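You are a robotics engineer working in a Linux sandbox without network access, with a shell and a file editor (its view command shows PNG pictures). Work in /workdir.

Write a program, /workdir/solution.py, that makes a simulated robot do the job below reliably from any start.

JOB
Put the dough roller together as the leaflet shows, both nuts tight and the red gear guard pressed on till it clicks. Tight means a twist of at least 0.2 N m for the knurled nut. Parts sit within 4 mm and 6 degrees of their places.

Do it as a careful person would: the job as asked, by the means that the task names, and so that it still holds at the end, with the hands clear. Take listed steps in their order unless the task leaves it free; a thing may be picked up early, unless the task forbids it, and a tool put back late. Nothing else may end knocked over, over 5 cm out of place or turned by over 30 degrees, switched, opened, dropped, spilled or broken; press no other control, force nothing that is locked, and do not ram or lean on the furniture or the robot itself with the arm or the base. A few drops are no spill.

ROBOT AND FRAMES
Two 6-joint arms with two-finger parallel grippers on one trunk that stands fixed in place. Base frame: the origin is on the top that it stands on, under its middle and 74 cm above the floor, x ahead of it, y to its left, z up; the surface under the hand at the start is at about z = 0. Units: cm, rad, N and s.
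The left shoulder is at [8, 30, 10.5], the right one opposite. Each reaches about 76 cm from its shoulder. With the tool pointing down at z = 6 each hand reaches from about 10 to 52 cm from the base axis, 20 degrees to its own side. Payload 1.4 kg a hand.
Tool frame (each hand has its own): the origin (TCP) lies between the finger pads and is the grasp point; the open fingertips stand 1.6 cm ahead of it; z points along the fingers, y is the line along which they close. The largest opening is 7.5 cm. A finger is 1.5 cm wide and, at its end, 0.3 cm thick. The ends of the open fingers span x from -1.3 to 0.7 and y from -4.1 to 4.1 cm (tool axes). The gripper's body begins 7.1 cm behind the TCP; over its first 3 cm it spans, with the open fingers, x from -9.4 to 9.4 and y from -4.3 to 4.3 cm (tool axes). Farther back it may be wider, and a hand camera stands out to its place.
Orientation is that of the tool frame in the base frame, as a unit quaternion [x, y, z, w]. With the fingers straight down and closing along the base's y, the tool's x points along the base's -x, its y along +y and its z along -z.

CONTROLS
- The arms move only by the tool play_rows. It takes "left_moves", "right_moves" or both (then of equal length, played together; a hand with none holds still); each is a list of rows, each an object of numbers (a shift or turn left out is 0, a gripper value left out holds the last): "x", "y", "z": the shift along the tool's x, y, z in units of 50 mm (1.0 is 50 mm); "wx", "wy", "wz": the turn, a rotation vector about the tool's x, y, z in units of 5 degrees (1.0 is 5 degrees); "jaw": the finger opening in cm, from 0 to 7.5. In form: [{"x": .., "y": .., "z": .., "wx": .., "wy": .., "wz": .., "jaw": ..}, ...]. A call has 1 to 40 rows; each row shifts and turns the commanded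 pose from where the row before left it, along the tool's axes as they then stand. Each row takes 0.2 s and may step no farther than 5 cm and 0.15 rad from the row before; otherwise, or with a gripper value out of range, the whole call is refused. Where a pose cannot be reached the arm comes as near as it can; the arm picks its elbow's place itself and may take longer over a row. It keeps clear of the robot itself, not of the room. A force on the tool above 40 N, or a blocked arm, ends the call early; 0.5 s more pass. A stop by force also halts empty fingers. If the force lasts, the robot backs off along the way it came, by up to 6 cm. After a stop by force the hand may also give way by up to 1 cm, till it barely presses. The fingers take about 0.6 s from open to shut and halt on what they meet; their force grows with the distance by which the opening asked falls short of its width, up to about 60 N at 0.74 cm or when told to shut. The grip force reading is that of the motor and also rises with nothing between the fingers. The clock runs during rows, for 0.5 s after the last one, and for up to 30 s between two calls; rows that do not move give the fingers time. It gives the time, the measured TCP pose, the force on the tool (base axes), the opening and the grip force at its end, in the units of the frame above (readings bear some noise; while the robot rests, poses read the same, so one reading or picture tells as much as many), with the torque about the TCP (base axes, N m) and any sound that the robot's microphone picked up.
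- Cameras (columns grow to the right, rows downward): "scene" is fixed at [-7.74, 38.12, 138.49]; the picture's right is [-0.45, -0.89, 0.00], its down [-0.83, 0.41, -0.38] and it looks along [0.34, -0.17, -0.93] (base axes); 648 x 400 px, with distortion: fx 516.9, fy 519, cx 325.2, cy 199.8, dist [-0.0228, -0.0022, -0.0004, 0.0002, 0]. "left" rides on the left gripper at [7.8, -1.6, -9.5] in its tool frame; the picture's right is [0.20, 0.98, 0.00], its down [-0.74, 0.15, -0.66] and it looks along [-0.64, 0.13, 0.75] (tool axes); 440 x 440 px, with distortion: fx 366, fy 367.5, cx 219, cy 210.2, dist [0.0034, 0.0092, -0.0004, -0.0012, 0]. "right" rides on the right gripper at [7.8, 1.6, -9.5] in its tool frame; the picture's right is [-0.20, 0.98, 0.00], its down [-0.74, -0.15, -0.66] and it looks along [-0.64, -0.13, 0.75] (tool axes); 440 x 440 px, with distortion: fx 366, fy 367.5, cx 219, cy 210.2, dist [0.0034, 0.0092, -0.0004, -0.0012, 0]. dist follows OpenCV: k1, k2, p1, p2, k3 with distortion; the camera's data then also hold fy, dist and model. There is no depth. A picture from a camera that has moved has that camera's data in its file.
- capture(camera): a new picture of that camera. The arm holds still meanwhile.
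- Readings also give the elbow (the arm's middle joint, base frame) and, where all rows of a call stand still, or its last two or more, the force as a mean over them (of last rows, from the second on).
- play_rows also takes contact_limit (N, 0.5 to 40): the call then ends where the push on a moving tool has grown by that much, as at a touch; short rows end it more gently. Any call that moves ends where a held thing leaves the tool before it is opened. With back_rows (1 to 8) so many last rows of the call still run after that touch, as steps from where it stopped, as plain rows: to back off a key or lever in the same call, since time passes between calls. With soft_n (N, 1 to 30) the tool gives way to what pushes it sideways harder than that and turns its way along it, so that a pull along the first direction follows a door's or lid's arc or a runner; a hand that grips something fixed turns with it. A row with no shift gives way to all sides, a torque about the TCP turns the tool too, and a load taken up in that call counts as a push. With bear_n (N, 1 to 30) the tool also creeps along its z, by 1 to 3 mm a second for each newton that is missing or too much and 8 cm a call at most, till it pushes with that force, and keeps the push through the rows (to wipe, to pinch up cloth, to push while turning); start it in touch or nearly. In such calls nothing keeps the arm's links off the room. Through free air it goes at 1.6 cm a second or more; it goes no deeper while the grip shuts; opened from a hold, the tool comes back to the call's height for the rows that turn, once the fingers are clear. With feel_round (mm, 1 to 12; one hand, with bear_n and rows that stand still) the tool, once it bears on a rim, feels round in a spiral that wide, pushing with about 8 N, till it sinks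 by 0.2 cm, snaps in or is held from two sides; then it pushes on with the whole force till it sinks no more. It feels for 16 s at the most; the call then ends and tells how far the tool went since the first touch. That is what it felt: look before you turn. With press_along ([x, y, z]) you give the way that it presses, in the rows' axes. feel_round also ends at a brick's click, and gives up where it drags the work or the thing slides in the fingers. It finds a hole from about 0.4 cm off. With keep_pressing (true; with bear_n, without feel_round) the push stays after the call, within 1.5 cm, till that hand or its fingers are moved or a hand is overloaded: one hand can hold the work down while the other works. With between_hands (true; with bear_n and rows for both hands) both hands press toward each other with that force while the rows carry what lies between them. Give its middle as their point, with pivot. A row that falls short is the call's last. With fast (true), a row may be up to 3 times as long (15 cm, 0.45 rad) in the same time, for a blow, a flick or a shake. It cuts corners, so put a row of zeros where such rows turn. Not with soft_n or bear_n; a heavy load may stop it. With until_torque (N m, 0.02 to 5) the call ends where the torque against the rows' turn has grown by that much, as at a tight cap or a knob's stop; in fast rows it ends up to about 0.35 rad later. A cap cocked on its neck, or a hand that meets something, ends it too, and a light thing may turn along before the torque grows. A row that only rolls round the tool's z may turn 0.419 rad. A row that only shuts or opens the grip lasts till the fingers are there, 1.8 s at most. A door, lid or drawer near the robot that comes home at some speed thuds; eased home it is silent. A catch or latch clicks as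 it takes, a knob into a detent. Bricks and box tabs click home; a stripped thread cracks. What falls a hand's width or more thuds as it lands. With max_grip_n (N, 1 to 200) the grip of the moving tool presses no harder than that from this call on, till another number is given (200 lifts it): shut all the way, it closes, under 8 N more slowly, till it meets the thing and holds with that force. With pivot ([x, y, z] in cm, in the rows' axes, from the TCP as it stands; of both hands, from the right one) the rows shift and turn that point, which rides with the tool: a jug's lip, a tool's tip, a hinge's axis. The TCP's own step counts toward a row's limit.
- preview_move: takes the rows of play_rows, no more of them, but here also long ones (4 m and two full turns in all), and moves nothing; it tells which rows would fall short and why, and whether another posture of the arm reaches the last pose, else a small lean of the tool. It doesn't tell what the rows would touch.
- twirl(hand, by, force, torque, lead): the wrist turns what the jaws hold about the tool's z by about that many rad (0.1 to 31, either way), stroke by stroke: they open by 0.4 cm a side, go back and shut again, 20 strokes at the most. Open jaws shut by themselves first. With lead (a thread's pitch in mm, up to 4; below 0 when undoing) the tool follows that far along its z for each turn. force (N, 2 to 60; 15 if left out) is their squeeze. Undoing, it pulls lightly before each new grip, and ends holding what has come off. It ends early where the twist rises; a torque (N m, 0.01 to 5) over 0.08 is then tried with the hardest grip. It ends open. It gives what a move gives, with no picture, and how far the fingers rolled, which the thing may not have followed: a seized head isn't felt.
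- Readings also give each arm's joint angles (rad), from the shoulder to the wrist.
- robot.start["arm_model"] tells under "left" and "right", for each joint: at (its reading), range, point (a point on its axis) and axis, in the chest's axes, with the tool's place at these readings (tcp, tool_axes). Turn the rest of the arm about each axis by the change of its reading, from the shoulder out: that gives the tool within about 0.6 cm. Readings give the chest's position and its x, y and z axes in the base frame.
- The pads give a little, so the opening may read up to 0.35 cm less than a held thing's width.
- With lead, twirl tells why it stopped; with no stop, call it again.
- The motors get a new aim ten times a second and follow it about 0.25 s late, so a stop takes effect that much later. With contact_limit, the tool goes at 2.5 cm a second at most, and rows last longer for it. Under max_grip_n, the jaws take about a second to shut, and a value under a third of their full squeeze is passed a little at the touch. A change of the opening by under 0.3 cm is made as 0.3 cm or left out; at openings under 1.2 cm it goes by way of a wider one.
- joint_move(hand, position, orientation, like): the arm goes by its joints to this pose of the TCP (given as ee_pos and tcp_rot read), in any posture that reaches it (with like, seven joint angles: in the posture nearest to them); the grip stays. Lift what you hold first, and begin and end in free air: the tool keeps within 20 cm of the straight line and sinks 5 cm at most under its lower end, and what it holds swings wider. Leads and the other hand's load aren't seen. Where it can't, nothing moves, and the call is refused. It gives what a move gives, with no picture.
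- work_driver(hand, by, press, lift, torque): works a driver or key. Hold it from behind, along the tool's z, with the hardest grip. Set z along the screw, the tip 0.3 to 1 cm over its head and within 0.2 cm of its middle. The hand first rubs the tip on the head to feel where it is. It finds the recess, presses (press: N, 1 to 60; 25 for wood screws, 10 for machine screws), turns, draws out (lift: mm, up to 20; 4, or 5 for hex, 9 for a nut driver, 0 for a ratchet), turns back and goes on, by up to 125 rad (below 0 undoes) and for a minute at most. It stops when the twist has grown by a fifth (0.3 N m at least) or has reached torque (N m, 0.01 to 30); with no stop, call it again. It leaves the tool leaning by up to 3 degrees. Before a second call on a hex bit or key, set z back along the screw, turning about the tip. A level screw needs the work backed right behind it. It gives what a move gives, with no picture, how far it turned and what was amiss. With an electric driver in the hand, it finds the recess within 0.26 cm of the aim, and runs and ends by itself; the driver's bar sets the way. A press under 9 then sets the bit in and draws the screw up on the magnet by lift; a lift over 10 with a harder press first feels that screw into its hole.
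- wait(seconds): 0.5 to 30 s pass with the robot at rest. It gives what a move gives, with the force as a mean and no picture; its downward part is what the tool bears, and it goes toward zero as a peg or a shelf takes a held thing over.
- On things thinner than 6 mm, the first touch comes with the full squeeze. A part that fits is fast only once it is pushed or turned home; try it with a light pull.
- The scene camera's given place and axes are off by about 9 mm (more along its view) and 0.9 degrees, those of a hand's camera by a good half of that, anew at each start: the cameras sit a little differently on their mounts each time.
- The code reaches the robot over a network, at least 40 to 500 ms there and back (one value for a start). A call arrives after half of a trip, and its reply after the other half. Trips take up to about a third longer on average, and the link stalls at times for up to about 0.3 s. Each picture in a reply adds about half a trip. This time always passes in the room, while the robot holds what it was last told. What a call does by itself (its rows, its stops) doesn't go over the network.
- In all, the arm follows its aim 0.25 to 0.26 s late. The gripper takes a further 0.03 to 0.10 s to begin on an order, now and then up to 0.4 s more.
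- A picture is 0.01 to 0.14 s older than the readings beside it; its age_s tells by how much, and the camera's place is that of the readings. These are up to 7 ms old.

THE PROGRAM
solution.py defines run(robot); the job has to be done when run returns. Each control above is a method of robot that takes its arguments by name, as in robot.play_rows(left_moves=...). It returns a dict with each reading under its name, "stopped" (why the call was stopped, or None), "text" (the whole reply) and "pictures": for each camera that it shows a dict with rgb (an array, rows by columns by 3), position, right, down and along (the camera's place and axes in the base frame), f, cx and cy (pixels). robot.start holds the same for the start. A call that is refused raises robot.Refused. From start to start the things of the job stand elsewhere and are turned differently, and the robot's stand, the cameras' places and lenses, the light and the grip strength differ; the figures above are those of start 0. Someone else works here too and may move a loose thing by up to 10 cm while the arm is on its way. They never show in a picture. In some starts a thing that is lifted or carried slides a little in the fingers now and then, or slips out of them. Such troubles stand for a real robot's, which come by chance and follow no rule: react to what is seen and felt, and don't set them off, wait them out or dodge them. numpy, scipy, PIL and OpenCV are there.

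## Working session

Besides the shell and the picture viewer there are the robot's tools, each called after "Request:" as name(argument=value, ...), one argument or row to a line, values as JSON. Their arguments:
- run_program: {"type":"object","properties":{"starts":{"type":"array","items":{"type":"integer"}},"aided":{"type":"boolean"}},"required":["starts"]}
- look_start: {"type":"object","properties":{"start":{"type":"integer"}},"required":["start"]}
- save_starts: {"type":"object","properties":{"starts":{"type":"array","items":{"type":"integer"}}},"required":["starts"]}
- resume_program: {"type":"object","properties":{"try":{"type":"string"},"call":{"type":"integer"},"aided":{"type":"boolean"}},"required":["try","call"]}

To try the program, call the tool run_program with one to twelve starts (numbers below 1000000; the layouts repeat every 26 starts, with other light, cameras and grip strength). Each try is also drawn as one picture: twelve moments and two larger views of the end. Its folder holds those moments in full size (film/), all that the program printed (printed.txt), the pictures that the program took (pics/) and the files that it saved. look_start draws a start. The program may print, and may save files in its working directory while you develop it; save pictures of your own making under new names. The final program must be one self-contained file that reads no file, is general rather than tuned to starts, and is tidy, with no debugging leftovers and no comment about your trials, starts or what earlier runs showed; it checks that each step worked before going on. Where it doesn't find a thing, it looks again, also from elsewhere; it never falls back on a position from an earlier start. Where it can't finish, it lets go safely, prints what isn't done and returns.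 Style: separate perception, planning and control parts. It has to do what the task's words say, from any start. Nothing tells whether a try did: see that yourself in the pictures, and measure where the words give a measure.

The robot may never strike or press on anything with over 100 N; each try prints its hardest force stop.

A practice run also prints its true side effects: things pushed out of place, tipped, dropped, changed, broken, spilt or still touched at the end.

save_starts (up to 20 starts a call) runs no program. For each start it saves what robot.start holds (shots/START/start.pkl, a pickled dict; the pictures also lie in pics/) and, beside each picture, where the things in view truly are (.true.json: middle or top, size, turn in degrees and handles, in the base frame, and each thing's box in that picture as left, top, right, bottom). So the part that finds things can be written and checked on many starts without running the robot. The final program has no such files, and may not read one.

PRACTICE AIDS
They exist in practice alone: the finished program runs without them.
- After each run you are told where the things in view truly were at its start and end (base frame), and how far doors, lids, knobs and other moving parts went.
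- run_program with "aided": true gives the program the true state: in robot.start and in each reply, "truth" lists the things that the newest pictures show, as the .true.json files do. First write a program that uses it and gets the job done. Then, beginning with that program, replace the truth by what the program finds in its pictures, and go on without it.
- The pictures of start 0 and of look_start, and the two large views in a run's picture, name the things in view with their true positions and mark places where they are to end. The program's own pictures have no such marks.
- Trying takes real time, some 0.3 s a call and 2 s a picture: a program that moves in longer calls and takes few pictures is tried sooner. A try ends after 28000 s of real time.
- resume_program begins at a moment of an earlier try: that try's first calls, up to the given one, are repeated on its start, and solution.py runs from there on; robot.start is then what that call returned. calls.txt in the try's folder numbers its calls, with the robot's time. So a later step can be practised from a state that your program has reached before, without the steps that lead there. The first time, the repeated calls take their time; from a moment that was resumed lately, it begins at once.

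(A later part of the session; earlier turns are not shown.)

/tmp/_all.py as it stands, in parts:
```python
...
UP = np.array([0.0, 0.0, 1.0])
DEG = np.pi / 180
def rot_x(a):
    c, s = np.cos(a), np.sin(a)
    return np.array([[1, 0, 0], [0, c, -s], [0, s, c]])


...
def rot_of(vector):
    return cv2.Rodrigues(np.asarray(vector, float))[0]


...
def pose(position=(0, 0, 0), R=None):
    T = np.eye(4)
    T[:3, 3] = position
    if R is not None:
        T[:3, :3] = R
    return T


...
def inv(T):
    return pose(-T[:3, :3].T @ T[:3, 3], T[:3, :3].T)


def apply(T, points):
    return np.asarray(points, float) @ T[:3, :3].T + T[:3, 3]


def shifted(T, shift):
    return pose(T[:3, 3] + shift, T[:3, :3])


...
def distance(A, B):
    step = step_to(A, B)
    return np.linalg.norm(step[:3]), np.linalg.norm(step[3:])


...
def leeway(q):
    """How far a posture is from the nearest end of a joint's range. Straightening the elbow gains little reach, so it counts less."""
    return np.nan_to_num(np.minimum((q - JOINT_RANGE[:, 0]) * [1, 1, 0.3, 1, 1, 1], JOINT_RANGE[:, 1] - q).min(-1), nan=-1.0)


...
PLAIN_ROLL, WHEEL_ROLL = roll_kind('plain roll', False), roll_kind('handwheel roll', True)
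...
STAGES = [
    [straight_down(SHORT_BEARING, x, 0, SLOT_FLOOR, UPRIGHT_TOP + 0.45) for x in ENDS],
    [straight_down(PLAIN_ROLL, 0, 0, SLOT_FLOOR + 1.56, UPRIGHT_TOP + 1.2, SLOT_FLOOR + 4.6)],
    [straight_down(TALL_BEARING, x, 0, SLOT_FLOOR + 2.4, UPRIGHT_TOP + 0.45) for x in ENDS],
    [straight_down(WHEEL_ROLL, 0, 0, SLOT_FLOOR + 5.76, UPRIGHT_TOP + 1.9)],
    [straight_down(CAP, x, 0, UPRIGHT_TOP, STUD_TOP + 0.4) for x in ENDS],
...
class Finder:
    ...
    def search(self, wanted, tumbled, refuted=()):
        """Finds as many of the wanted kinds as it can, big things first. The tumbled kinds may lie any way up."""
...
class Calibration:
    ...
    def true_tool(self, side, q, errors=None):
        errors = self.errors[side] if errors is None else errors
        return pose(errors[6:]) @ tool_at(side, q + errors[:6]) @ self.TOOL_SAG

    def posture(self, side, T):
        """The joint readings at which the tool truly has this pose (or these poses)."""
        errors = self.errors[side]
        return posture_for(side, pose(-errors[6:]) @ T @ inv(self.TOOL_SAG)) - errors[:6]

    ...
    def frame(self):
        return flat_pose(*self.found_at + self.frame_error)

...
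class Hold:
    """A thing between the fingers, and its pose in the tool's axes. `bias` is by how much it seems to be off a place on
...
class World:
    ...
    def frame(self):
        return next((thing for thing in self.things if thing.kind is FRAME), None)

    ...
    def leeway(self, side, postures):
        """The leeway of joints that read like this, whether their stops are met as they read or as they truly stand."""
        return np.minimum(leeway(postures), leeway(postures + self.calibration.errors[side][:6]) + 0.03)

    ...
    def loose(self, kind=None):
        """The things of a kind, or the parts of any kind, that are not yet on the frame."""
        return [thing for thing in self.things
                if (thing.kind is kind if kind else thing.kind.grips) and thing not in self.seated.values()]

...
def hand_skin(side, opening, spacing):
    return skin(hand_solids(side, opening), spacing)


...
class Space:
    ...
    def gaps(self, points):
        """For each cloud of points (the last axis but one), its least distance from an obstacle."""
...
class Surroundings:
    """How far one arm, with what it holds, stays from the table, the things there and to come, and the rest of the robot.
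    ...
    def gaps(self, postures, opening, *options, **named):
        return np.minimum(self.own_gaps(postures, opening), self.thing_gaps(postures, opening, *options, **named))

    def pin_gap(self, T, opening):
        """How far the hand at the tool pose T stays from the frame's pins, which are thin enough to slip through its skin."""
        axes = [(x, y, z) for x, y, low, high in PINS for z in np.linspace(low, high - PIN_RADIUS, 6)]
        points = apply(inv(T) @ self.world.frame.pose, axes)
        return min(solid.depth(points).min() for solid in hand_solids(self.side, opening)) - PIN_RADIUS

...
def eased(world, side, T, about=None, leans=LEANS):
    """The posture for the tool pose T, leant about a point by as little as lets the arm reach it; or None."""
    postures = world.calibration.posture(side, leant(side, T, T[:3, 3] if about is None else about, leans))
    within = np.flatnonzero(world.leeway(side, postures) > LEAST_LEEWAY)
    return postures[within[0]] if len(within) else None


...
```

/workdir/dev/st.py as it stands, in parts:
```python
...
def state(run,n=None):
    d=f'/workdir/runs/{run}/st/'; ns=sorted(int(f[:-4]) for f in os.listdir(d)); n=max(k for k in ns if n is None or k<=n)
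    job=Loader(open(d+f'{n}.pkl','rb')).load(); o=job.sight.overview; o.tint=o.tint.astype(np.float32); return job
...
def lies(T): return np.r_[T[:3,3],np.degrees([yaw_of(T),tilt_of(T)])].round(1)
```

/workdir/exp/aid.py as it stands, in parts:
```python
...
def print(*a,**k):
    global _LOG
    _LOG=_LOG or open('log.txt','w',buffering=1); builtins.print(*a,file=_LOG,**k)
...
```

View /tmp/m.png

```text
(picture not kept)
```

```bash
cd /workdir; cat src/b_kinematics.py; ls runs/048_start2016/st
```

```text
# ======================================================================================
# The robot's build
# ======================================================================================

SIDES = {'left': 1, 'right': -1}
JOINT_RANGE = np.array([[-2.58, 3.01], [-1.53, 2.05], [0.45, 3.05], [-1.535, 1.535], [0.035, 3.1], [-2.059, 2.059]])
UPPER_ARM, FOREARM, WRIST = 26.4, np.array([24.5, 0.0, 6.0]), 7.4
HAND = np.array([-4.4, 0.0, -16.63])
DOWN = np.diag([-1.0, 1.0, -1.0])
FULL_OPENING = 7.5
FINGERTIP = 1.64


def other_side(side):
    return 'left' if side == 'right' else 'right'


def shoulder(side):
    return np.array([6.0, 30.0 * SIDES[side], 10.495])


def turns(axis, angles):
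    """A stack of rotations about one of the three axes."""
    c, s = np.cos(angles), np.sin(angles)
    R = np.zeros(np.shape(angles) + (3, 3))
    i, j = (axis + 1) % 3, (axis + 2) % 3
    R[..., axis, axis], R[..., i, i], R[..., j, j], R[..., j, i], R[..., i, j] = 1, c, c, s, -s
    return R


def chain(side, q):
    """The tool's pose and the places of shoulder, elbow and the two wrist joints, for one or many postures."""
    q, s = np.moveaxis(np.asarray(q, float), -1, 0), SIDES[side]
    R = turns(2, -s * q[0])
    joints = [shoulder(side) + R @ [2.0, 0, 0]]
    for angle, link in ((q[1], [0, 0, UPPER_ARM]), (q[2] - np.pi / 2, FOREARM), (q[3] - np.pi / 2, [0, 0, -WRIST])):
        R = R @ turns(1, angle)
        joints.append(joints[-1] + R @ link)
    R = R @ turns(0, s * (q[4] - np.pi / 2)) @ turns(2, s * q[5])
    T = np.zeros(R.shape[:-2] + (4, 4))
    T[..., :3, :3], T[..., :3, 3], T[..., 3, 3] = R @ DOWN, joints[-1] + R @ HAND, 1
    return T, np.stack(joints, -2)


def tool_at(side, q):
    return chain(side, q)[0]


def posture_for(side, T):
    """The joint angles for one or many tool poses; not a number where the arm is too short."""
    s, R = SIDES[side], T[..., :3, :3] @ DOWN
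    wrist = T[..., :3, 3] - R @ HAND - shoulder(side)
    bearing = np.arctan2(wrist[..., 1], wrist[..., 0])
    R = turns(2, -bearing) @ R
    roll = -np.arcsin(np.clip(R[..., 1, 2], -1, 1))
    pitch, spin = np.arctan2(R[..., 0, 2], R[..., 2, 2]), np.arctan2(R[..., 1, 0], R[..., 1, 1])
    out = np.hypot(wrist[..., 0], wrist[..., 1]) - 2 + WRIST * np.sin(pitch)
    up = wrist[..., 2] + WRIST * np.cos(pitch)
    fore = np.linalg.norm(FOREARM)
    cosine = (out ** 2 + up ** 2 - UPPER_ARM ** 2 - fore ** 2) / (2 * UPPER_ARM * fore)
    bend = np.arccos(np.where(np.abs(cosine) <= 1, cosine, np.nan))
    lean = np.arctan2(out, up) - np.arctan2(fore * np.sin(bend), UPPER_ARM + fore * np.cos(bend))
    elbow = bend + np.arctan2(FOREARM[2], FOREARM[0])
    return np.stack([-s * bearing, lean, elbow, pitch + np.pi - lean - elbow, np.pi / 2 + s * roll, s * spin], -1)


def leeway(q):
    """How far a posture is from the nearest end of a joint's range. Straightening the elbow gains little reach, so it counts less."""
    return np.nan_to_num(np.minimum((q - JOINT_RANGE[:, 0]) * [1, 1, 0.3, 1, 1, 1], JOINT_RANGE[:, 1] - q).min(-1), nan=-1.0)


def pointing(yaw, pitch=0.0):
    """The tool's axes with the fingers down, leaning by the pitch toward the yaw's direction."""
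    return rot_z(yaw) @ DOWN @ rot_y(-pitch)


# Sections through a finger: z, its two bounds in x, and its inner and outer face beyond half the opening.
FINGER_SECTIONS = np.array([
    [1.64, -0.405, 0.662, 0.0, 0.28], [0.5, -1.473, 0.667, 0.0, 0.49], [-0.8, -2.627, 0.671, 0.063, 0.697],
    [-2.0, -3.725, 0.676, 0.142, 1.137], [-3.2, -4.803, 0.681, 0.214, 1.651], [-4.4, -6.553, 0.685, 0.299, 2.141],
    [-5.5, -8.583, 0.69, 0.225, 2.653]])


@functools.lru_cache(200)
def fingers(opening):
    solids = []
    for s in (-1, 1):
        rings = [ring([(x, s * (opening / 2 + y)) for x, y in ((x0, y0), (x1, y0), (x1, y1), (x0, y1))], 2, z)
                 for z, x0, x1, y0, y1 in FINGER_SECTIONS]
        solids += [Solid(low, high, 'hand') for low, high in zip(rings, rings[1:])]
    return Shape(solids, spacing=0.12)


def beam(start, end, half_width):
    """A box around the line between two points."""
    along = unit(np.array(end, float) - start)
    u = unit(np.cross(along, [0.01, 0.02, 1.0]))
    square = half_width * (circle((0, 0), 1.08, 8) @ [u, np.cross(along, u)])
    return Solid(start + square - along * half_width * 0.7, end + square + along * half_width * 0.7, 'arm')


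def hand_solids(side, opening):
    """The gripper with its camera, in the tool's axes."""
    y = -1.6 * SIDES[side]
    wide = max(4.3, opening / 2 + 2.7)
    return fingers(round(opening, 1)).solids + [
        box((-9.4, 0.7), (-4.3, 4.3), (-10.1, -6.3), 'hand'), rod((-4.4, 0), 3.4, 2, -20, -10.1, 'hand', sides=8),
        prism([(8.6, -8.5), (6.7, -10.1), (8.3, -12.0), (10.2, -10.4)], 1, y - 1.5, y + 1.5, 'hand'),
        beam(np.array([-2, 0, -13.5]), np.array([7, y, -11.2]), 1.0)
    ] + [box((-9.2, 0.7), (s * opening / 2, s * wide), (-7.1, -5.5), 'hand') for s in BOTH]


def arm_solids(side, q, opening):
    T, joints = chain(side, q)
    plane = rot_z(-SIDES[side] * q[0])
    bend = joints[1] + plane @ rot_y(q[1] + q[2] - np.pi / 2) @ (FOREARM * UP)
    motor = joints[3] + plane @ rot_y(q[1:4].sum() - np.pi) @ [6.0, 0, 0]
    line = [*joints[:2], bend, *joints[2:], motor]
    links = [beam(a, b, width) for a, b, width in zip(line, line[1:], (4.2, 5.2, 4.2, 3.6, 3.4))]
    return links + [solid.moved(T) for solid in hand_solids(side, opening)]


FEET = Shape([box((2.5, 9.5), (y - 9.95, y + 9.95), (0, 0.2), 'arm') for y in (-30, 30)] + [rod((0, 0), 5.0, 2, 0, 4, 'arm')], spacing=0.5)
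COLUMNS = [rod(shoulder(side)[:2], 4.8, 2, 0, 14, 'arm', sides=12) for side in SIDES]
MAST = [beam(4 * UP, np.array([-16, 0, 56]), 3.0), beam(np.array([-16, 0, 56]), np.array([-9, 0, 72]), 3.0),
        box((-16, -5), (-6, 6), (62, 75), 'arm')]


@functools.lru_cache(200)
def hand_balls(side, opening):
    """The hand as a cluster of balls (x, y, z, radius), which is how the robot keeps it clear of itself."""
    tip, front, back = np.array([[0.2, 0, 1.15, 0.4], [0.15, 1.85, -6.3, 0.9], [-8.5, 1.45, -6.3, 1.3]]) + [0, opening / 2, 0, 0]
    half = np.vstack([np.linspace(tip, front, 6), np.linspace(tip, back, 8)[1:], np.linspace(front, back, 5)[1:-1],
                      np.linspace([-6.65, 0.8, -8.45, 3.25], [-0.45, 3.8, -8.35, 0.7], 4)])
    camera = np.vstack([np.linspace([0.7, -1, -13.6, 0.6], [8.5, -1.85, -11.6, 1.75], 5), [8.1, -1.75, -10.2, 1.25]])
    return np.vstack([half, half * [1, -1, 1, 1], camera * [1, SIDES[side], 1, 1], np.linspace([-4.4, 0, -11, 3.2], [-4.1, 0, -17, 3.5], 3)])


def capsule_gaps(points, start, end, radius, end_radius=None):
    along = end - start
    share = np.clip(((points - start) * along).sum(-1) / (along * along).sum(-1), 0, 1)
    return np.linalg.norm(points - start - share[..., None] * along, axis=-1) - radius - share * ((end_radius or radius) - radius)


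def body_gaps(points, side, postures, other):
    """How far points, a cloud for each posture of one arm, are from the zones that the robot keeps clear round its feet,
    its mast, that arm's upper part and the other arm in its posture (if None, only its shoulder)."""
    x, y, z = np.moveaxis(points, -1, 0)
    gaps = [np.linalg.norm(np.maximum(0, [np.abs(x - 5.9) - 1.05, np.abs(np.abs(y) - 30) - 8.25, z - 4.15]), axis=0) - 3.0,
            np.maximum(np.hypot(x, y) - 5.05, z - 4.95), capsule_gaps(points, np.array([3, 0, 3.6]), np.array([-19, 0, 55]), 2.0)]
    for name, q in ((side, postures), (other_side(side), None if other is None else other[None])):
        if q is None:
            gaps.append(capsule_gaps(points, shoulder(name), shoulder(name) + UPPER_ARM * UP, 5.5))
            continue
        tool, joints = chain(name, q)
        plane, joints = turns(2, -SIDES[name] * q[:, 0]), joints[:, :, None]
        motor = [shoulder(name) + (plane @ [1.1, s * 2.0, -0.8])[:, None] for s in BOTH]
        gaps += [capsule_gaps(points, *motor, 3.95), capsule_gaps(points, joints[:, 0], joints[:, 1], 4.25, 3.45)]
        if name != side:
            gaps += [capsule_gaps(points, joints[:, 1], joints[:, 2], 6.5), capsule_gaps(points, joints[:, 2], tool[:, None, :3, 3], 11.0)]
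    return np.min(gaps, 0)
1008.pkl
1155.pkl
1243.pkl
1350.pkl
174.pkl
185.pkl
277.pkl
28.pkl
36.pkl
397.pkl
49.pkl
494.pkl
5.pkl
642.pkl
724.pkl
75.pkl
865.pkl
99.pkl
```

```bash
cd /workdir/dev; cat > _t.py <<'E'
from st import *
job=state('048_start2016',185); w=job.world; side='left'
print(w.calibration.errors[side][:6]/DEG, w.calibration.errors[side][6:], lies(w.frame.pose))
step=STAGES[1][0]; roll=w.loose(PLAIN_ROLL)[0]
for hp,tw in (([0.57,0,0.41,-179.42,-0.35,14.23],15),([1.22,0,0.64,-177.18,-0.2,31.58],0)):
    H=pose(hp[:3],rot_of(np.radians(hp[3:]))); w.holds[side]=Hold(roll,H,4.0); w.openings[side]=3.95
    seat=step.seat@pose(R=rot_x(tw*DEG))
    ar=Surroundings(w,side,alone=True)
    for up in (0,0.5,0.9,3,6.3,6.5,7.0,7.5):
        T=w.frame.pose@shifted(seat,UP*up)@inv(H)
        q=w.calibration.posture(side,T); qe=eased(w,side,T)
        Te=w.calibration.true_tool(side,qe)
        gap=ar.space.gaps(apply(T,hand_skin(side,4.0,0.35))); 
        cam=(inv(w.frame.pose)@T@job.sight.mounts[side])[:3,3]
        print(up,'q',q.round(2),'lee %.3f'%w.leeway(side,q),'lean %.1f'%(distance(T,Te)[1]/DEG),'hand gap %.2f pin %.2f'%(gap,ar.pin_gap(T,4.0)),'loaded %.2f'%ar.gaps(qe[None],4.0)[0],'cam',cam.round(1))
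E
python _t.py; grep -n "plain roll" /workdir/runs/04[0-8]*/log.txt | grep "==" | sed 's/.*runs.//' | cut -c1-200 | awk '{print $1,$7,$8,$9,$10}' >/dev/null; grep -H "carry plain roll" /workdir/runs/04[0-8]*/log.txt | sed 's/.*runs.//; s/from.*\] to/to/' | cut -c1-170 | tail -50
```

```text
[-0.683  0.263 -0.358 -2.799  0.821 -1.276] [-1.805 -0.162  0.028] [ 26.1  -4.8   0.  118.9   0. ]
0 q [ 0.92  0.63  1.25  1.2   1.28 -0.1 ] lee 0.240 lean 0.0 hand gap -0.16 pin -0.20 loaded 0.08 cam [ 8.3 -0.4 14.4]
0.5 q [ 0.92  0.62  1.23  1.22  1.28 -0.1 ] lee 0.235 lean 0.0 hand gap 0.21 pin 0.27 loaded 0.08 cam [ 8.3 -0.4 14.9]
0.9 q [ 0.92  0.62  1.22  1.23  1.28 -0.1 ] lee 0.230 lean 0.0 hand gap 0.47 pin 0.65 loaded 0.12 cam [ 8.3 -0.4 15.3]
3 q [ 0.92  0.62  1.13  1.31  1.28 -0.1 ] lee 0.205 lean 0.0 hand gap 1.11 pin 0.96 loaded 0.54 cam [ 8.3 -0.4 17.4]
6.3 q [ 0.92  0.65  0.96  1.46  1.28 -0.1 ] lee 0.074 lean 0.0 hand gap 2.25 pin 3.08 loaded 0.54 cam [ 8.3 -0.4 20.7]
6.5 q [ 0.92  0.65  0.95  1.47  1.28 -0.1 ] lee 0.064 lean 0.0 hand gap 2.37 pin 3.18 loaded 0.54 cam [ 8.3 -0.4 20.9]
7.0 q [ 0.92  0.66  0.92  1.5   1.28 -0.1 ] lee 0.040 lean 0.0 hand gap 2.52 pin 3.45 loaded 0.54 cam [ 8.3 -0.4 21.4]
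7.5 q [ 0.92  0.66  0.89  1.52  1.28 -0.1 ] lee 0.014 lean 0.5 hand gap 2.74 pin 3.73 loaded 0.76 cam [ 8.3 -0.4 21.9]
0 q [ 1.02  0.41  1.54  0.88  1.54 -0.03] lee 0.328 lean 0.0 hand gap 0.55 pin 0.86 loaded 0.12 cam [ 9.2  1.8 12.9]
0.5 q [ 1.02  0.41  1.53  0.9   1.54 -0.03] lee 0.324 lean 0.0 hand gap 0.79 pin 1.19 loaded 0.12 cam [ 9.2  1.8 13.4]
0.9 q [ 1.02  0.41  1.52  0.92  1.54 -0.03] lee 0.320 lean 0.0 hand gap 0.97 pin 1.46 loaded 0.12 cam [ 9.2  1.8 13.8]
3 q [ 1.02  0.4   1.44  1.    1.54 -0.03] lee 0.297 lean 0.0 hand gap 1.88 pin 2.67 loaded 0.34 cam [ 9.2  1.8 15.9]
6.3 q [ 1.02  0.41  1.3   1.13  1.54 -0.03] lee 0.256 lean 0.0 hand gap 3.00 pin 3.96 loaded 0.54 cam [ 9.2  1.8 19.2]
6.5 q [ 1.02  0.41  1.29  1.14  1.54 -0.03] lee 0.253 lean 0.0 hand gap 3.00 pin 4.03 loaded 0.54 cam [ 9.2  1.8 19.4]
7.0 q [ 1.02  0.41  1.27  1.16  1.54 -0.03] lee 0.246 lean 0.0 hand gap 3.00 pin 4.23 loaded 0.65 cam [ 9.2  1.8 19.9]
7.5 q [ 1.02  0.42  1.24  1.18  1.54 -0.03] lee 0.238 lean 0.0 hand gap 3.00 pin 4.42 loaded 0.71 cam [ 9.2  1.8 20.4]
043_start1023/log.txt:== #73 t195 carry plain roll right cost 4.5 final to [ 23.3 -19.9   6.1  95.9  30. ] grip [  1.1   0.    0.6 180.    0.    0. ] 4.0
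043_start1031/log.txt:== #70 t203 carry plain roll left cost 3.0 final to [ 32.8  34.3   6.1 -92.3  15. ] grip [  0.2   0.    0.7 179.3   0.  -15.7] 4.0
043_start1032/log.txt:== #116 t310 carry plain roll right cost 3.4 final to [ 29.  -20.    6.1 -89.9  15. ] grip [  0.2   0.    0.7 179.3   0.  -15.7] 4.0
043_start1065/log.txt:== #81 t208 carry plain roll left cost 2.9 final to [ 19.9  12.1   6.1 178.4  15. ] grip [  0.2   0.    0.7 179.3   0.  -15.7] 4.0
043_start65/log.txt:== #57 t132 carry plain roll left cost 3.4 final to [ 33.4  35.1   6.1 -89.5  15. ] grip [  0.2   0.    0.7 179.3   0.  -15.7] 4.0
043_start72/log.txt:== #115 t325 carry plain roll left cost 2.9 final to [ 19.4 -12.1   6.1   9.7  15. ] grip [ -0.2   0.    0.7   0.  170.    0. ] 4.0
043_start78/log.txt:== #69 t193 carry plain roll left cost 2.9 final to [25.7 17.2  6.1  6.2 15. ] grip [ -0.2   0.    0.7   0.  170.    0. ] 4.0
043_start80/log.txt:== #156 t393 carry plain roll left cost 2.9 final to [27.   7.9  6.1 94.5 15. ] grip [  0.2   0.    0.7 179.3   0.  -15.7] 4.0
044_start109/log.txt:== #92 t228 carry plain roll left cost 3.6 final to [56.9 15.7  6.1 91.6 30. ] grip [  0.2   0.    0.7 179.3   0.  -15.7] 4.0
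044_start135/log.txt:== #66 t170 carry plain roll left cost 3.6 final to [56.7 15.6  6.1 91.6 30. ] grip [  0.2   0.    0.7 179.3   0.  -15.7] 4.0
044_start153/log.txt:== #78 t199 carry plain roll right cost 4.2 final to [ 53.5 -20.4   6.1 101.3  15. ] grip [  0.2   0.    0.7 179.3   0.  -15.7] 4.0
044_start161/log.txt:== #62 t156 carry plain roll left cost 3.6 final to [56.5 15.7  6.1 92.  30. ] grip [  0.2   0.    0.7 179.3   0.  -15.7] 4.0
044_start67/log.txt:== #69 t182 carry plain roll left cost 3.1 final to [ 35.6  29.5   6.1 -90.5  15. ] grip [  0.2   0.    0.7 179.3   0.  -15.7] 4.0
044_start70/log.txt:== #97 t260 carry plain roll right cost 3.3 final to [ 28.9 -19.9   6.1 -89.2  15. ] grip [  0.2   0.    0.7 179.3   0.  -15.7] 4.0
044_start74/log.txt:== #101 t288 carry plain roll left cost 3.1 final to [ 36.5  19.5   6.1 -90.2  15. ] grip [  0.2   0.    0.7 179.3   0.  -15.7] 4.0
044_start77/log.txt:== #64 t187 carry plain roll left cost 2.9 final to [ 19.8  12.2   6.1 178.7  15. ] grip [  0.2   0.    0.7 179.3   0.  -15.7] 4.0
044_start94/log.txt:== #71 t185 carry plain roll left cost 2.9 final to [ 28.8  11.5   6.1 -87.4  15. ] grip [ -0.2   0.    0.7   0.  170.    0. ] 4.0
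045_start109/log.txt:== #58 t135 carry plain roll left cost 3.6 final to [56.9 15.6  6.1 91.7 30. ] grip [  0.2   0.    0.7 179.3   0.  -15.7] 4.0
045_start135/log.txt:== #67 t170 carry plain roll left cost 3.6 final to [56.7 15.6  6.1 91.6 30. ] grip [  0.2   0.    0.7 179.3   0.  -15.7] 4.0
045_start153/log.txt:== #64 t150 carry plain roll right cost 4.2 final to [ 53.5 -20.4   6.1 101.2  15. ] grip [  0.2   0.    0.7 179.3   0.  -15.7] 4.0
045_start179/log.txt:== #72 t200 carry plain roll right cost 4.2 final to [ 53.4 -20.2   6.1 101.1  15. ] grip [  0.2   0.    0.7 179.3   0.  -15.7] 4.0
045_start187/log.txt:== #67 t167 carry plain roll left cost 3.6 final to [56.6 15.7  6.1 91.7 30. ] grip [  0.2   0.    0.7 179.3   0.  -15.7] 4.0
045_start58/log.txt:== #106 t347 carry plain roll left cost 4.2 final to [32.1 23.8  6.1 -2.5 30. ] grip [ -1.1   0.    0.6   0.  180.    0. ] 4.0
045_start62/log.txt:== #97 t294 carry plain roll left cost 2.9 final to [ 35.2  13.4   6.1 -79.   15. ] grip [ -0.2   0.    0.7   0.  170.    0. ] 4.0
045_start66/log.txt:== #96 t287 carry plain roll left cost 3.0 final to [ 26.3  -4.8   6.1 118.3  15. ] grip [  0.2   0.    0.7 179.3   0.  -15.7] 4.0
045_start67/log.txt:== #63 t153 carry plain roll left cost 3.1 final to [ 35.6  29.5   6.1 -90.5  15. ] grip [  0.2   0.    0.7 179.3   0.  -15.7] 4.0
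048_start2011/log.txt:== #77 t189 carry plain roll right cost 4.5 final to [ 23.3 -19.9   6.1  95.7  30. ] grip [  1.1   0.    0.6 180.    0.    0. ] 4.0
048_start2012/log.txt:== #98 t211 carry plain roll left cost 2.9 final to [ 35.2  13.5   6.1 -78.5  15. ] grip [ -0.2   0.    0.7   0.  170.    0. ] 4.0
048_start2013/log.txt:== #91 t188 carry plain roll left cost 3.2 final to [ 26.2  35.6   6.1 174.3  15. ] grip [  0.2   0.    0.7 179.3   0.  -15.7] 4.0
048_start2014/log.txt:== #95 t208 carry plain roll left cost 2.9 final to [  36.7   13.9    6.1 -163.3   15. ] grip [  0.2   0.    0.7 179.3   0.  -15.7] 4.0
048_start2015/log.txt:== #63 t118 carry plain roll left cost 3.4 final to [ 33.5  35.    6.1 -89.5  15. ] grip [  0.2   0.    0.7 179.3   0.  -15.7] 4.0
048_start2016/log.txt:== #109 t222 carry plain roll left cost 3.0 final to [ 26.1  -4.8   6.1 118.8  15. ] grip [  0.2   0.    0.7 179.3   0.  -15.7] 4.0
048_start2016/log.txt:== #181 t400 carry plain roll left cost 3.8 final to [ 26.1  -4.8   6.1 118.9   0. ] grip [  1.4   0.    0.7 179.3   0.  -15.7] 4.0
048_start2016/log.txt:== #188 t417 carry plain roll left cost 4.5 final to [ 26.1  -4.8   6.1 118.9   0. ] grip [ -0.8   0.    0.8 177.3   0.  -31.3] 4.0
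048_start2016/log.txt:== #294 t555 carry plain roll right cost 3.2 final to [ 26.   -4.8   6.1 118.9  15. ] grip [ -0.2   0.    0.7   0.  170.    0. ] 4.0
048_start2016/log.txt:== #414 t783 carry plain roll right cost 3.4 final to [ 26.   -4.8   6.1 118.9  15. ] grip [  0.2   0.    0.7 179.3   0.  -15.7] 4.0
048_start2016/log.txt:== #511 t928 carry plain roll right cost 3.7 final to [ 26.   -4.8   6.1 118.9   0. ] grip [ -1.4   0.    0.7   0.  170.    0. ] 4.0
048_start2016/log.txt:== #659 t1180 carry plain roll right cost 4.0 final to [ 26.   -4.8   6.1 118.9  30. ] grip [  1.1   0.    0.6 180.    0.    0. ] 4.0
048_start2016/log.txt:== #741 t1328 carry plain roll right cost 4.4 final to [ 26.   -4.8   6.1 118.9  30. ] grip [  1.    0.    0.7   0.  170.    0. ] 4.0
048_start2016/log.txt:== #882 t1585 carry plain roll right cost 4.9 final to [ 26.   -4.8   6.1 118.9  30. ] grip [ -1.1   0.    0.6   0.  180.    0. ] 4.0
048_start2016/log.txt:== #1025 t1840 carry plain roll right cost 5.3 final to [ 26.   -4.8   6.1 118.9   0. ] grip [ -2.6   0.    0.7   0.  170.    0. ] 4.0
048_start2016/log.txt:== #1172 t2103 carry plain roll right cost 4.8 final to [ 26.   -4.8   6.1 118.9  30. ] grip [ -1.    0.    0.7 179.3   0.  -15.7] 4.0
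048_start2016/log.txt:== #1260 t2257 carry plain roll right cost 5.3 final to [ 26.   -4.8   6.1 118.9   0. ] grip [  2.6   0.    0.7 179.3   0.  -15.7] 4.0
048_start2016/log.txt:== #1367 t2444 carry plain roll right cost 5.6 final to [ 26.   -4.8   6.1 118.9   0. ] grip [  0.8   0.    0.8   0.  160.    0. ] 4.0
048_start2017/log.txt:== #65 t124 carry plain roll left cost 3.1 final to [ 35.5  29.6   6.1 -90.4  15. ] grip [  0.2   0.    0.7 179.3   0.  -15.7] 4.0
048_start2018/log.txt:== #60 t144 carry plain roll left cost 2.9 final to [ 28.9  11.5   6.1 -87.2  15. ] grip [ -0.2   0.    0.7   0.  170.    0. ] 4.0
048_start2028/log.txt:== #71 t186 carry plain roll left cost 2.9 final to [25.7 17.2  6.1  6.4 15. ] grip [ -0.2   0.    0.7   0.  170.    0. ] 4.0
```

```bash
cd /workdir; grep -H "heard" runs/0[3-4]*/log.txt | grep -o "'heard': '[a-z ,]*'" | sort | uniq -c; grep -H "pop" runs/*/log.txt | cut -c1-150 | head; python - <<'E'
import glob,re,collections
rows=[]
for f in sorted(glob.glob('runs/04[0-8]*/log.txt')):
    for l in open(f):
        m=re.search(r'off z.*frame ([\d.]+)/(\d+)',l)
        if m: rows.append((f[5:-8],float(m[1]),int(m[2])))
print(len(rows))
for lo,hi in ((0,60),(60,100),(100,150),(150,220),(220,9999)):
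    r=[x for x in rows if lo<=x[2]<hi and '2016' not in x[0]]
    low=sorted(r,key=lambda x:x[1])[:8]
    print(lo,hi,len(r),[(a[-12:],b,c) for a,b,c in low])
rows=[]
for f in sorted(glob.glob('runs/04[0-8]*/log.txt')):
    for l in open(f):
        m=re.search(r'#(\d+) frame (.) ([\d.]+)/(\d+)',l)
        if m and '2016' not in f: rows.append((f[5:-8],float(m[3]),int(m[4]),m[1]))
print(len(rows),sorted(rows,key=lambda x:x[1])[:40])
E
cat exp/aid.py | head -120
```

```text
      1 'heard': 'pop'
     69 'heard': 'snap'
     27 'heard': 'thud'
runs/027_start15/log.txt:  #611 l {}  [34.69, -14.69, 13.55] F [2.7, -2.2, 9.7] M [0.25, 0.14, 0.03] o 5.56 {'heard': 'pop'}
runs/048_start2017/log.txt:  #485 r {}  [28.62, 18.27, 19.39] F [-2.2, -3.2, -2.1] M [-0.01, -0.06, 0.02] o 7.5 {'heard': 'pop'}
3432
0 60 310 [('43_start1031', 0.0, 0), ('43_start1031', 0.0, 0), ('043_start72', 0.0, 0), ('043_start78', 0.0, 0), ('043_start78', 0.0, 0), ('043_start78', 0.0, 0), ('043_start78', 0.0, 0), ('043_start78', 0.0, 0)]
60 100 280 [('48_start2028', 0.5, 88), ('48_start2013', 0.52, 67), ('43_start1032', 0.54, 60), ('43_start1032', 0.54, 84), ('043_start65', 0.55, 61), ('044_start67', 0.56, 88), ('045_start67', 0.57, 93), ('043_start80', 0.58, 98)]
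100 150 413 [('045_start135', 0.52, 108), ('044_start135', 0.54, 102), ('044_start70', 0.54, 110), ('045_start58', 0.54, 125), ('045_start58', 0.54, 122), ('044_start109', 0.55, 135), ('044_start161', 0.55, 142), ('045_start135', 0.55, 113)]
150 220 628 [('044_start161', 0.44, 168), ('044_start161', 0.44, 159), ('044_start94', 0.44, 165), ('043_start78', 0.46, 177), ('044_start161', 0.47, 162), ('43_start1023', 0.49, 163), ('43_start1023', 0.51, 166), ('044_start109', 0.51, 214)]
220 9999 1411 [('044_start94', 0.46, 222), ('043_start135', 0.49, 375), ('044_start135', 0.49, 278), ('044_start135', 0.49, 222), ('045_start135', 0.49, 291), ('044_start135', 0.51, 273), ('044_start135', 0.51, 273), ('045_start187', 0.51, 279)]
1897 [('043_start78', 0.0, 0, '526'), ('044_start161', 0.0, 0, '328'), ('045_start153', 0.14, 64, '627'), ('045_start109', 0.15, 34, '1056'), ('048_start2017', 0.2, 823, '484'), ('044_start67', 0.21, 479, '1216'), ('045_start67', 0.22, 452, '502'), ('045_start67', 0.23, 476, '522'), ('044_start67', 0.24, 778, '1202'), ('044_start67', 0.24, 842, '1210'), ('045_start67', 0.24, 614, '504'), ('045_start67', 0.24, 922, '534'), ('044_start67', 0.25, 905, '1206'), ('045_start67', 0.25, 749, '530'), ('044_start67', 0.26, 1029, '1208'), ('045_start67', 0.26, 1107, '526'), ('044_start67', 0.27, 725, '1220'), ('045_start67', 0.27, 767, '510'), ('045_start67', 0.27, 991, '514'), ('045_start67', 0.27, 767, '528'), ('048_start2017', 0.27, 826, '487'), ('043_start1031', 0.28, 242, '541'), ('044_start67', 0.28, 466, '1198'), ('044_start67', 0.28, 1046, '1204'), ('045_start67', 0.28, 783, '508'), ('044_start67', 0.29, 1132, '1224'), ('045_start67', 0.29, 1092, '506'), ('044_start67', 0.31, 1018, '1222'), ('045_start67', 0.31, 655, '524'), ('048_start2017', 0.31, 989, '489'),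 ('043_start1065', 0.32, 220, '538'), ('044_start67', 0.32, 543, '1218'), ('043_start65', 0.33, 295, '492'), ('044_start161', 0.33, 168, '235'), ('044_start94', 0.33, 159, '200'), ('045_start135', 0.33, 179, '216'), ('043_start1032', 0.34, 190, '236'), ('044_start161', 0.34, 81, '472'), ('044_start70', 0.34, 214, '223'), ('045_start67', 0.34, 903, '532')]


# ---------------- dev only ----------------
import pickle, time, traceback, os, builtins, glob
_LOG=None
def print(*a,**k):
    global _LOG
    _LOG=_LOG or open('log.txt','w',buffering=1); builtins.print(*a,file=_LOG,**k)
np.set_printoptions(precision=2, suppress=True, linewidth=220)
cv2.setNumThreads(1)
class Spy:
    def __init__(s,robot): s.r=robot; s.start=robot.start; s.Refused=robot.Refused; s.n=0; s.loud=False; s.pics=0; s.t=0; s.last=robot.start
    def __getattr__(s,name):
        def f(**k):
            s.n+=1; r=getattr(s.r,name)(**k); s.t=r.get('time',s.t); s.pics+=len(r.get('pictures') or ())
            if name!='capture': s.last=r
            extra={a:v for a,v in r.items() if not a.startswith(('left_','right_','chest','truth','pict','text','time','stopped','taken','stops')) and 'allow' not in a}
            if name!='capture' and (r['stopped'] or extra or s.loud or name!='play_rows' or 'until_torque' in k or 'max_grip_n' in k):
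                h='left' if 'left_moves' in k or k.get('hand')=='left' else 'right'
                print(f'  #{s.n} {h[0]}',{a:v for a,v in k.items() if 'moves' not in a},'STOP:'+str(r['stopped']).replace('the force on the tool changed by as much as was asked','touch').replace('stopped in ','').split('; the commanded')[0][:120] if r['stopped'] else '',r[h+'_ee_pos'],'F',r[h+'_contact_force'],'M',r[h+'_wrist_torque'],'o',r[h+'_opening'],str(extra)[:200] if extra else '')
            return r
        return f
SPY=None
def tilt_of(T): return np.arccos(np.clip(T[2,2],-1,1))
def brief(T): return np.r_[T[:3,3],np.degrees(rotvec(T[:3,:3]))]
def lies(T): return np.r_[T[:3,3],np.degrees([yaw_of(T),tilt_of(T)])].round(1)
def spy_on(cls,name,show,before=None):
    old=getattr(cls,name)
    def new(self,*a,**k):
        if before: before(self,*a)
        out=old(self,*a,**k)
        if show: show(self,out,*a)
        return out
    setattr(cls,name,new)
CPU=collections.Counter()
def timed(owner,name):
    old=getattr(owner,name) if owner else globals()[name]
    def new(*a,**k):
        t=time.process_time()
        try: return old(*a,**k)
        finally: CPU[name]+=time.process_time()-t
    setattr(owner,name,new) if owner else globals().__setitem__(name,new)
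for o,n in ((None,'find_path'),(None,'best_hop'),(None,'viewpoint'),(None,'about_to_be_shut_in'),(None,'longest_stroke'),(None,'parking'),(Overview,'add'),(Overview,'take_stock'),(Sight,'look'),(Sight,'frame_in'),(Sight,'held_in'),(Sight,'recognise'),(Sight,'thing_in'),(Calibration,'solve'),(GripPlanner,'__init__')): timed(o,n)
LASTFIT=[None]; FITS=[]
def _fit(f,out,*a): LASTFIT[0]=out; FITS.append((f,out))
spy_on(EdgeFitter,'refine',_fit)
def sup(): return '%.2f/%d'%max((f.support,f.count) for _,f in FITS) if FITS else '-'
def clear(*a): FITS.clear()
OVER={}
def overlay(pic,items):
    key=id(pic)
    if OVER.get('key')!=key or OVER['n']!=SPY.n: OVER.update(key=key,n=SPY.n,im=cv2.resize((255*(pic.rgb[...,::-1]/255.)**0.8).astype(np.uint8),None,fx=2,fy=2,interpolation=cv2.INTER_CUBIC))
    im=OVER['im']
    for f,T in items:
        i=f.in_view(T)
        if not len(i): continue
        uv,n=f.layout(T,i); d,w=f.offsets(uv,n,1.0)
        for (u,v),ww in zip((uv+.5)*2-.5,w): cv2.circle(im,(int(u*16),int(v*16)),12,(0,255,0) if ww>.4 else (0,0,255),-1,cv2.LINE_AA,4)
    os.makedirs('ov',exist_ok=True); cv2.imwrite(f'ov/{SPY.n}.jpg',im,[1,80])
def ov(s,p,t): overlay(p,[(s.fitter(p,t),p.local(t.pose))])
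def show_held(s,out,p):
    h=s.world.holds[p.side]; print(f'  #{SPY.n} held {out} {sup()}',brief(h.pose)); ov(s,p,h.thing)
def show_thing(s,out,p,t,*a): print(f'  #{SPY.n} thing {t.kind.name} {out} {sup()}',lies(t.pose)); ov(s,p,t)
def show_rec(s,out,p,f,t): out,plain=out; print(f'  #{SPY.n} recognise {t.kind.name} {out is not None} {sup()}','' if plain else 'UNFACED',lies(t.pose if out is None else out),'' if out is None or t.kind.lie_alike(out,t.pose) else 'UNLIKE'); overlay(p,[(s.fitter(p,t),p.local(t.pose if out is None else out))])
def show_frame(s,out,p):
    SUP[0]=sup(); ov(s,p,Thing(FRAME,out) if 0 else s.world.frame)
    if not s.world.holds[p.side]: print(f'  #{SPY.n} frame {p.side[0]} {sup()}',lies(out))
SUP=['']
spy_on(Sight,'held_in',show_held,clear); spy_on(Sight,'thing_in',show_thing,clear); spy_on(Sight,'recognise',show_rec,clear); spy_on(Sight,'frame_in',show_frame,clear)
spy_on(Sight,'off_seat',lambda s,out,*a: print('     off_seat',None if out is None else lies(out) if a[1].kind is NUT else brief(out)))
spy_on(Handler,'misplacement',lambda s,out,side,place: print(f'     off z{place[2,3]:.1f}',out[0],f'{out[1]/DEG:.1f}deg frame {SUP[0]} F',s.arms.forces[side]))
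spy_on(Handler,'rejudge_distance',lambda h,out,side,l: out and print('     bias',h.world.holds[side].bias))
spy_on(World,'add',lambda w,out,k,T: print(f'  #{SPY.n} + {k.name}',lies(T)))
spy_on(World,'lose',lambda w,out,t: print(f'  #{SPY.n} - {t.kind.name}',lies(t.pose)))
spy_on(World,'drop',None,lambda w,side: print(f'  #{SPY.n} DROP {w.holds[side].thing.kind.name}',lies(w.holds[side].thing.pose),'in frame',lies(inv(w.frame.pose)@w.holds[side].thing.pose)))
spy_on(Arms,'tap',None,lambda a,side,T,way,depth,stir=0: print(f'  #{SPY.n+1} tap',stir or ''))
spy_on(Arms,'press_to_click',lambda a,out,side,d: print(f'  #{SPY.n} press {out}',a.read[side][:3,3]-P0[0],a.forces[side]),lambda a,side,d: P0.__setitem__(0,a.read[side][:3,3]))
P0=[0]
spy_on(Job,'carry',None,lambda j,h: print(f'== #{SPY.n} t{SPY.t:.0f} carry {h.thing.kind.name} {h.side} cost {h.cost:.1f} {"final" if h.final else "stop"} from',lies(h.start),'to',lies(h.goal),'grip',brief(h.grip.pose).round(1),h.grip.width))
spy_on(Handler,'tighten',None,lambda h,side,step,stroke: print(f'== #{SPY.n} t{SPY.t:.0f} tighten {side} {len(stroke)}'))
spy_on(Scout,'hunt',None,lambda s,k: print(f'== #{SPY.n} hunt {k.name}'))
spy_on(Job,'free_hands',None,lambda j,a: print(f'  #{SPY.n} free_hands',a))
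KINDS=[k for g in BY_SIZE for k in g]; FLAT=[s for g in STAGES for s in g]; STATIC=KINDS+FLAT+[g for k in KINDS for g in k.grips+k.turning]; SID={id(o):i for i,o in enumerate(STATIC)}
CLASSES={n:c for n,c in list(globals().items()) if isinstance(c,type) and n in 'Job World Arms Sight Scout Handler Overview Picture Calibration Thing Hold Hop Fit Grip View'.split()}
class Saver(pickle.Pickler):
    def persistent_id(s,o): return 'spy' if isinstance(o,Spy) else SID[id(o)] if id(o) in SID else 'c'+o.__name__ if isinstance(o,type) and CLASSES.get(o.__name__) is o else None
    def reducer_override(s,o): return (blank,(type(o),),{k:v for k,v in vars(o).items() if k not in('smooth','slope_x','slope_y','grain','edge_maps')}) if type(o).__name__ in CLASSES and not isinstance(o,type) else NotImplemented
import copyreg
def blank(c): return c.__new__(c)
blank=copyreg.__newobj__
class Loader(pickle.Unpickler):
    def persistent_load(s,i): return SPY if i=='spy' else STATIC[i] if isinstance(i,int) else CLASSES[i[1:]]
def save(job,*a):
    os.makedirs('st',exist_ok=True); o=job.sight.overview; t=o.tint; o.tint=t.astype(np.float16)
    with open(f'st/{SPY.n}.pkl','wb') as f: Saver(f).dump(job)
    o.tint=t; print(f'SAVED {SPY.n} t{SPY.t:.0f} cpu {time.process_time():.0f}')
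def load(path):
    job=Loader(open(path,'rb')).load(); o=job.sight.overview; o.tint=o.tint.astype(np.float32); return job
spy_on(Job,'advance',None,save)
spy_on(Arms,'settle',lambda a,out,side,T,*l: out>0.35 and print(f'  #{SPY.n} settle miss',a.world.tool(side)[:3,3]-T[:3,3],l,a.forces[side]))
spy_on(Arms,'feel_to',lambda a,out,side,T,*l: out and distance(a.world.tool(side),T)[0]>0.45 and print(f'  #{SPY.n} felt miss',a.world.tool(side)[:3,3]-T[:3,3],a.forces[side]))
class Enough(BaseException): pass
def _cap(job):
    if SPY.t>3400 or job.world.setbacks>=CAP_SETBACKS: raise Enough()
CAP_SETBACKS=16
spy_on(Job,'advance',None,_cap)
def traced(name):
    old=getattr(Job,name)
    def new(s,*a):
        try: return old(s,*a)
        except Setback: raise
        except Exception: print(traceback.format_exc()); builtins.print('BUG'); raise
    setattr(Job,name,new)
traced('advance'); traced('free_hands')
DROPPED=set()
def _sabotage(h,hop):
    if not os.path.exists('/workdir/sabotage.txt') or hop.step.kind not in SMALL_PARTS or hop.step.kind in DROPPED: return
    DROPPED.add(hop.step.kind); w,side=h.world,hop.side; hold=w.holds[side]; rng=np.random.default_rng(int(abs(w.frame.pose[0,3])*1000)+len(DROPPED))
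    seat=hop.step.kind.twin_nearest(hop.step.seat,inv(w.frame.pose)@hop.goal)
    for _ in range(40):
```

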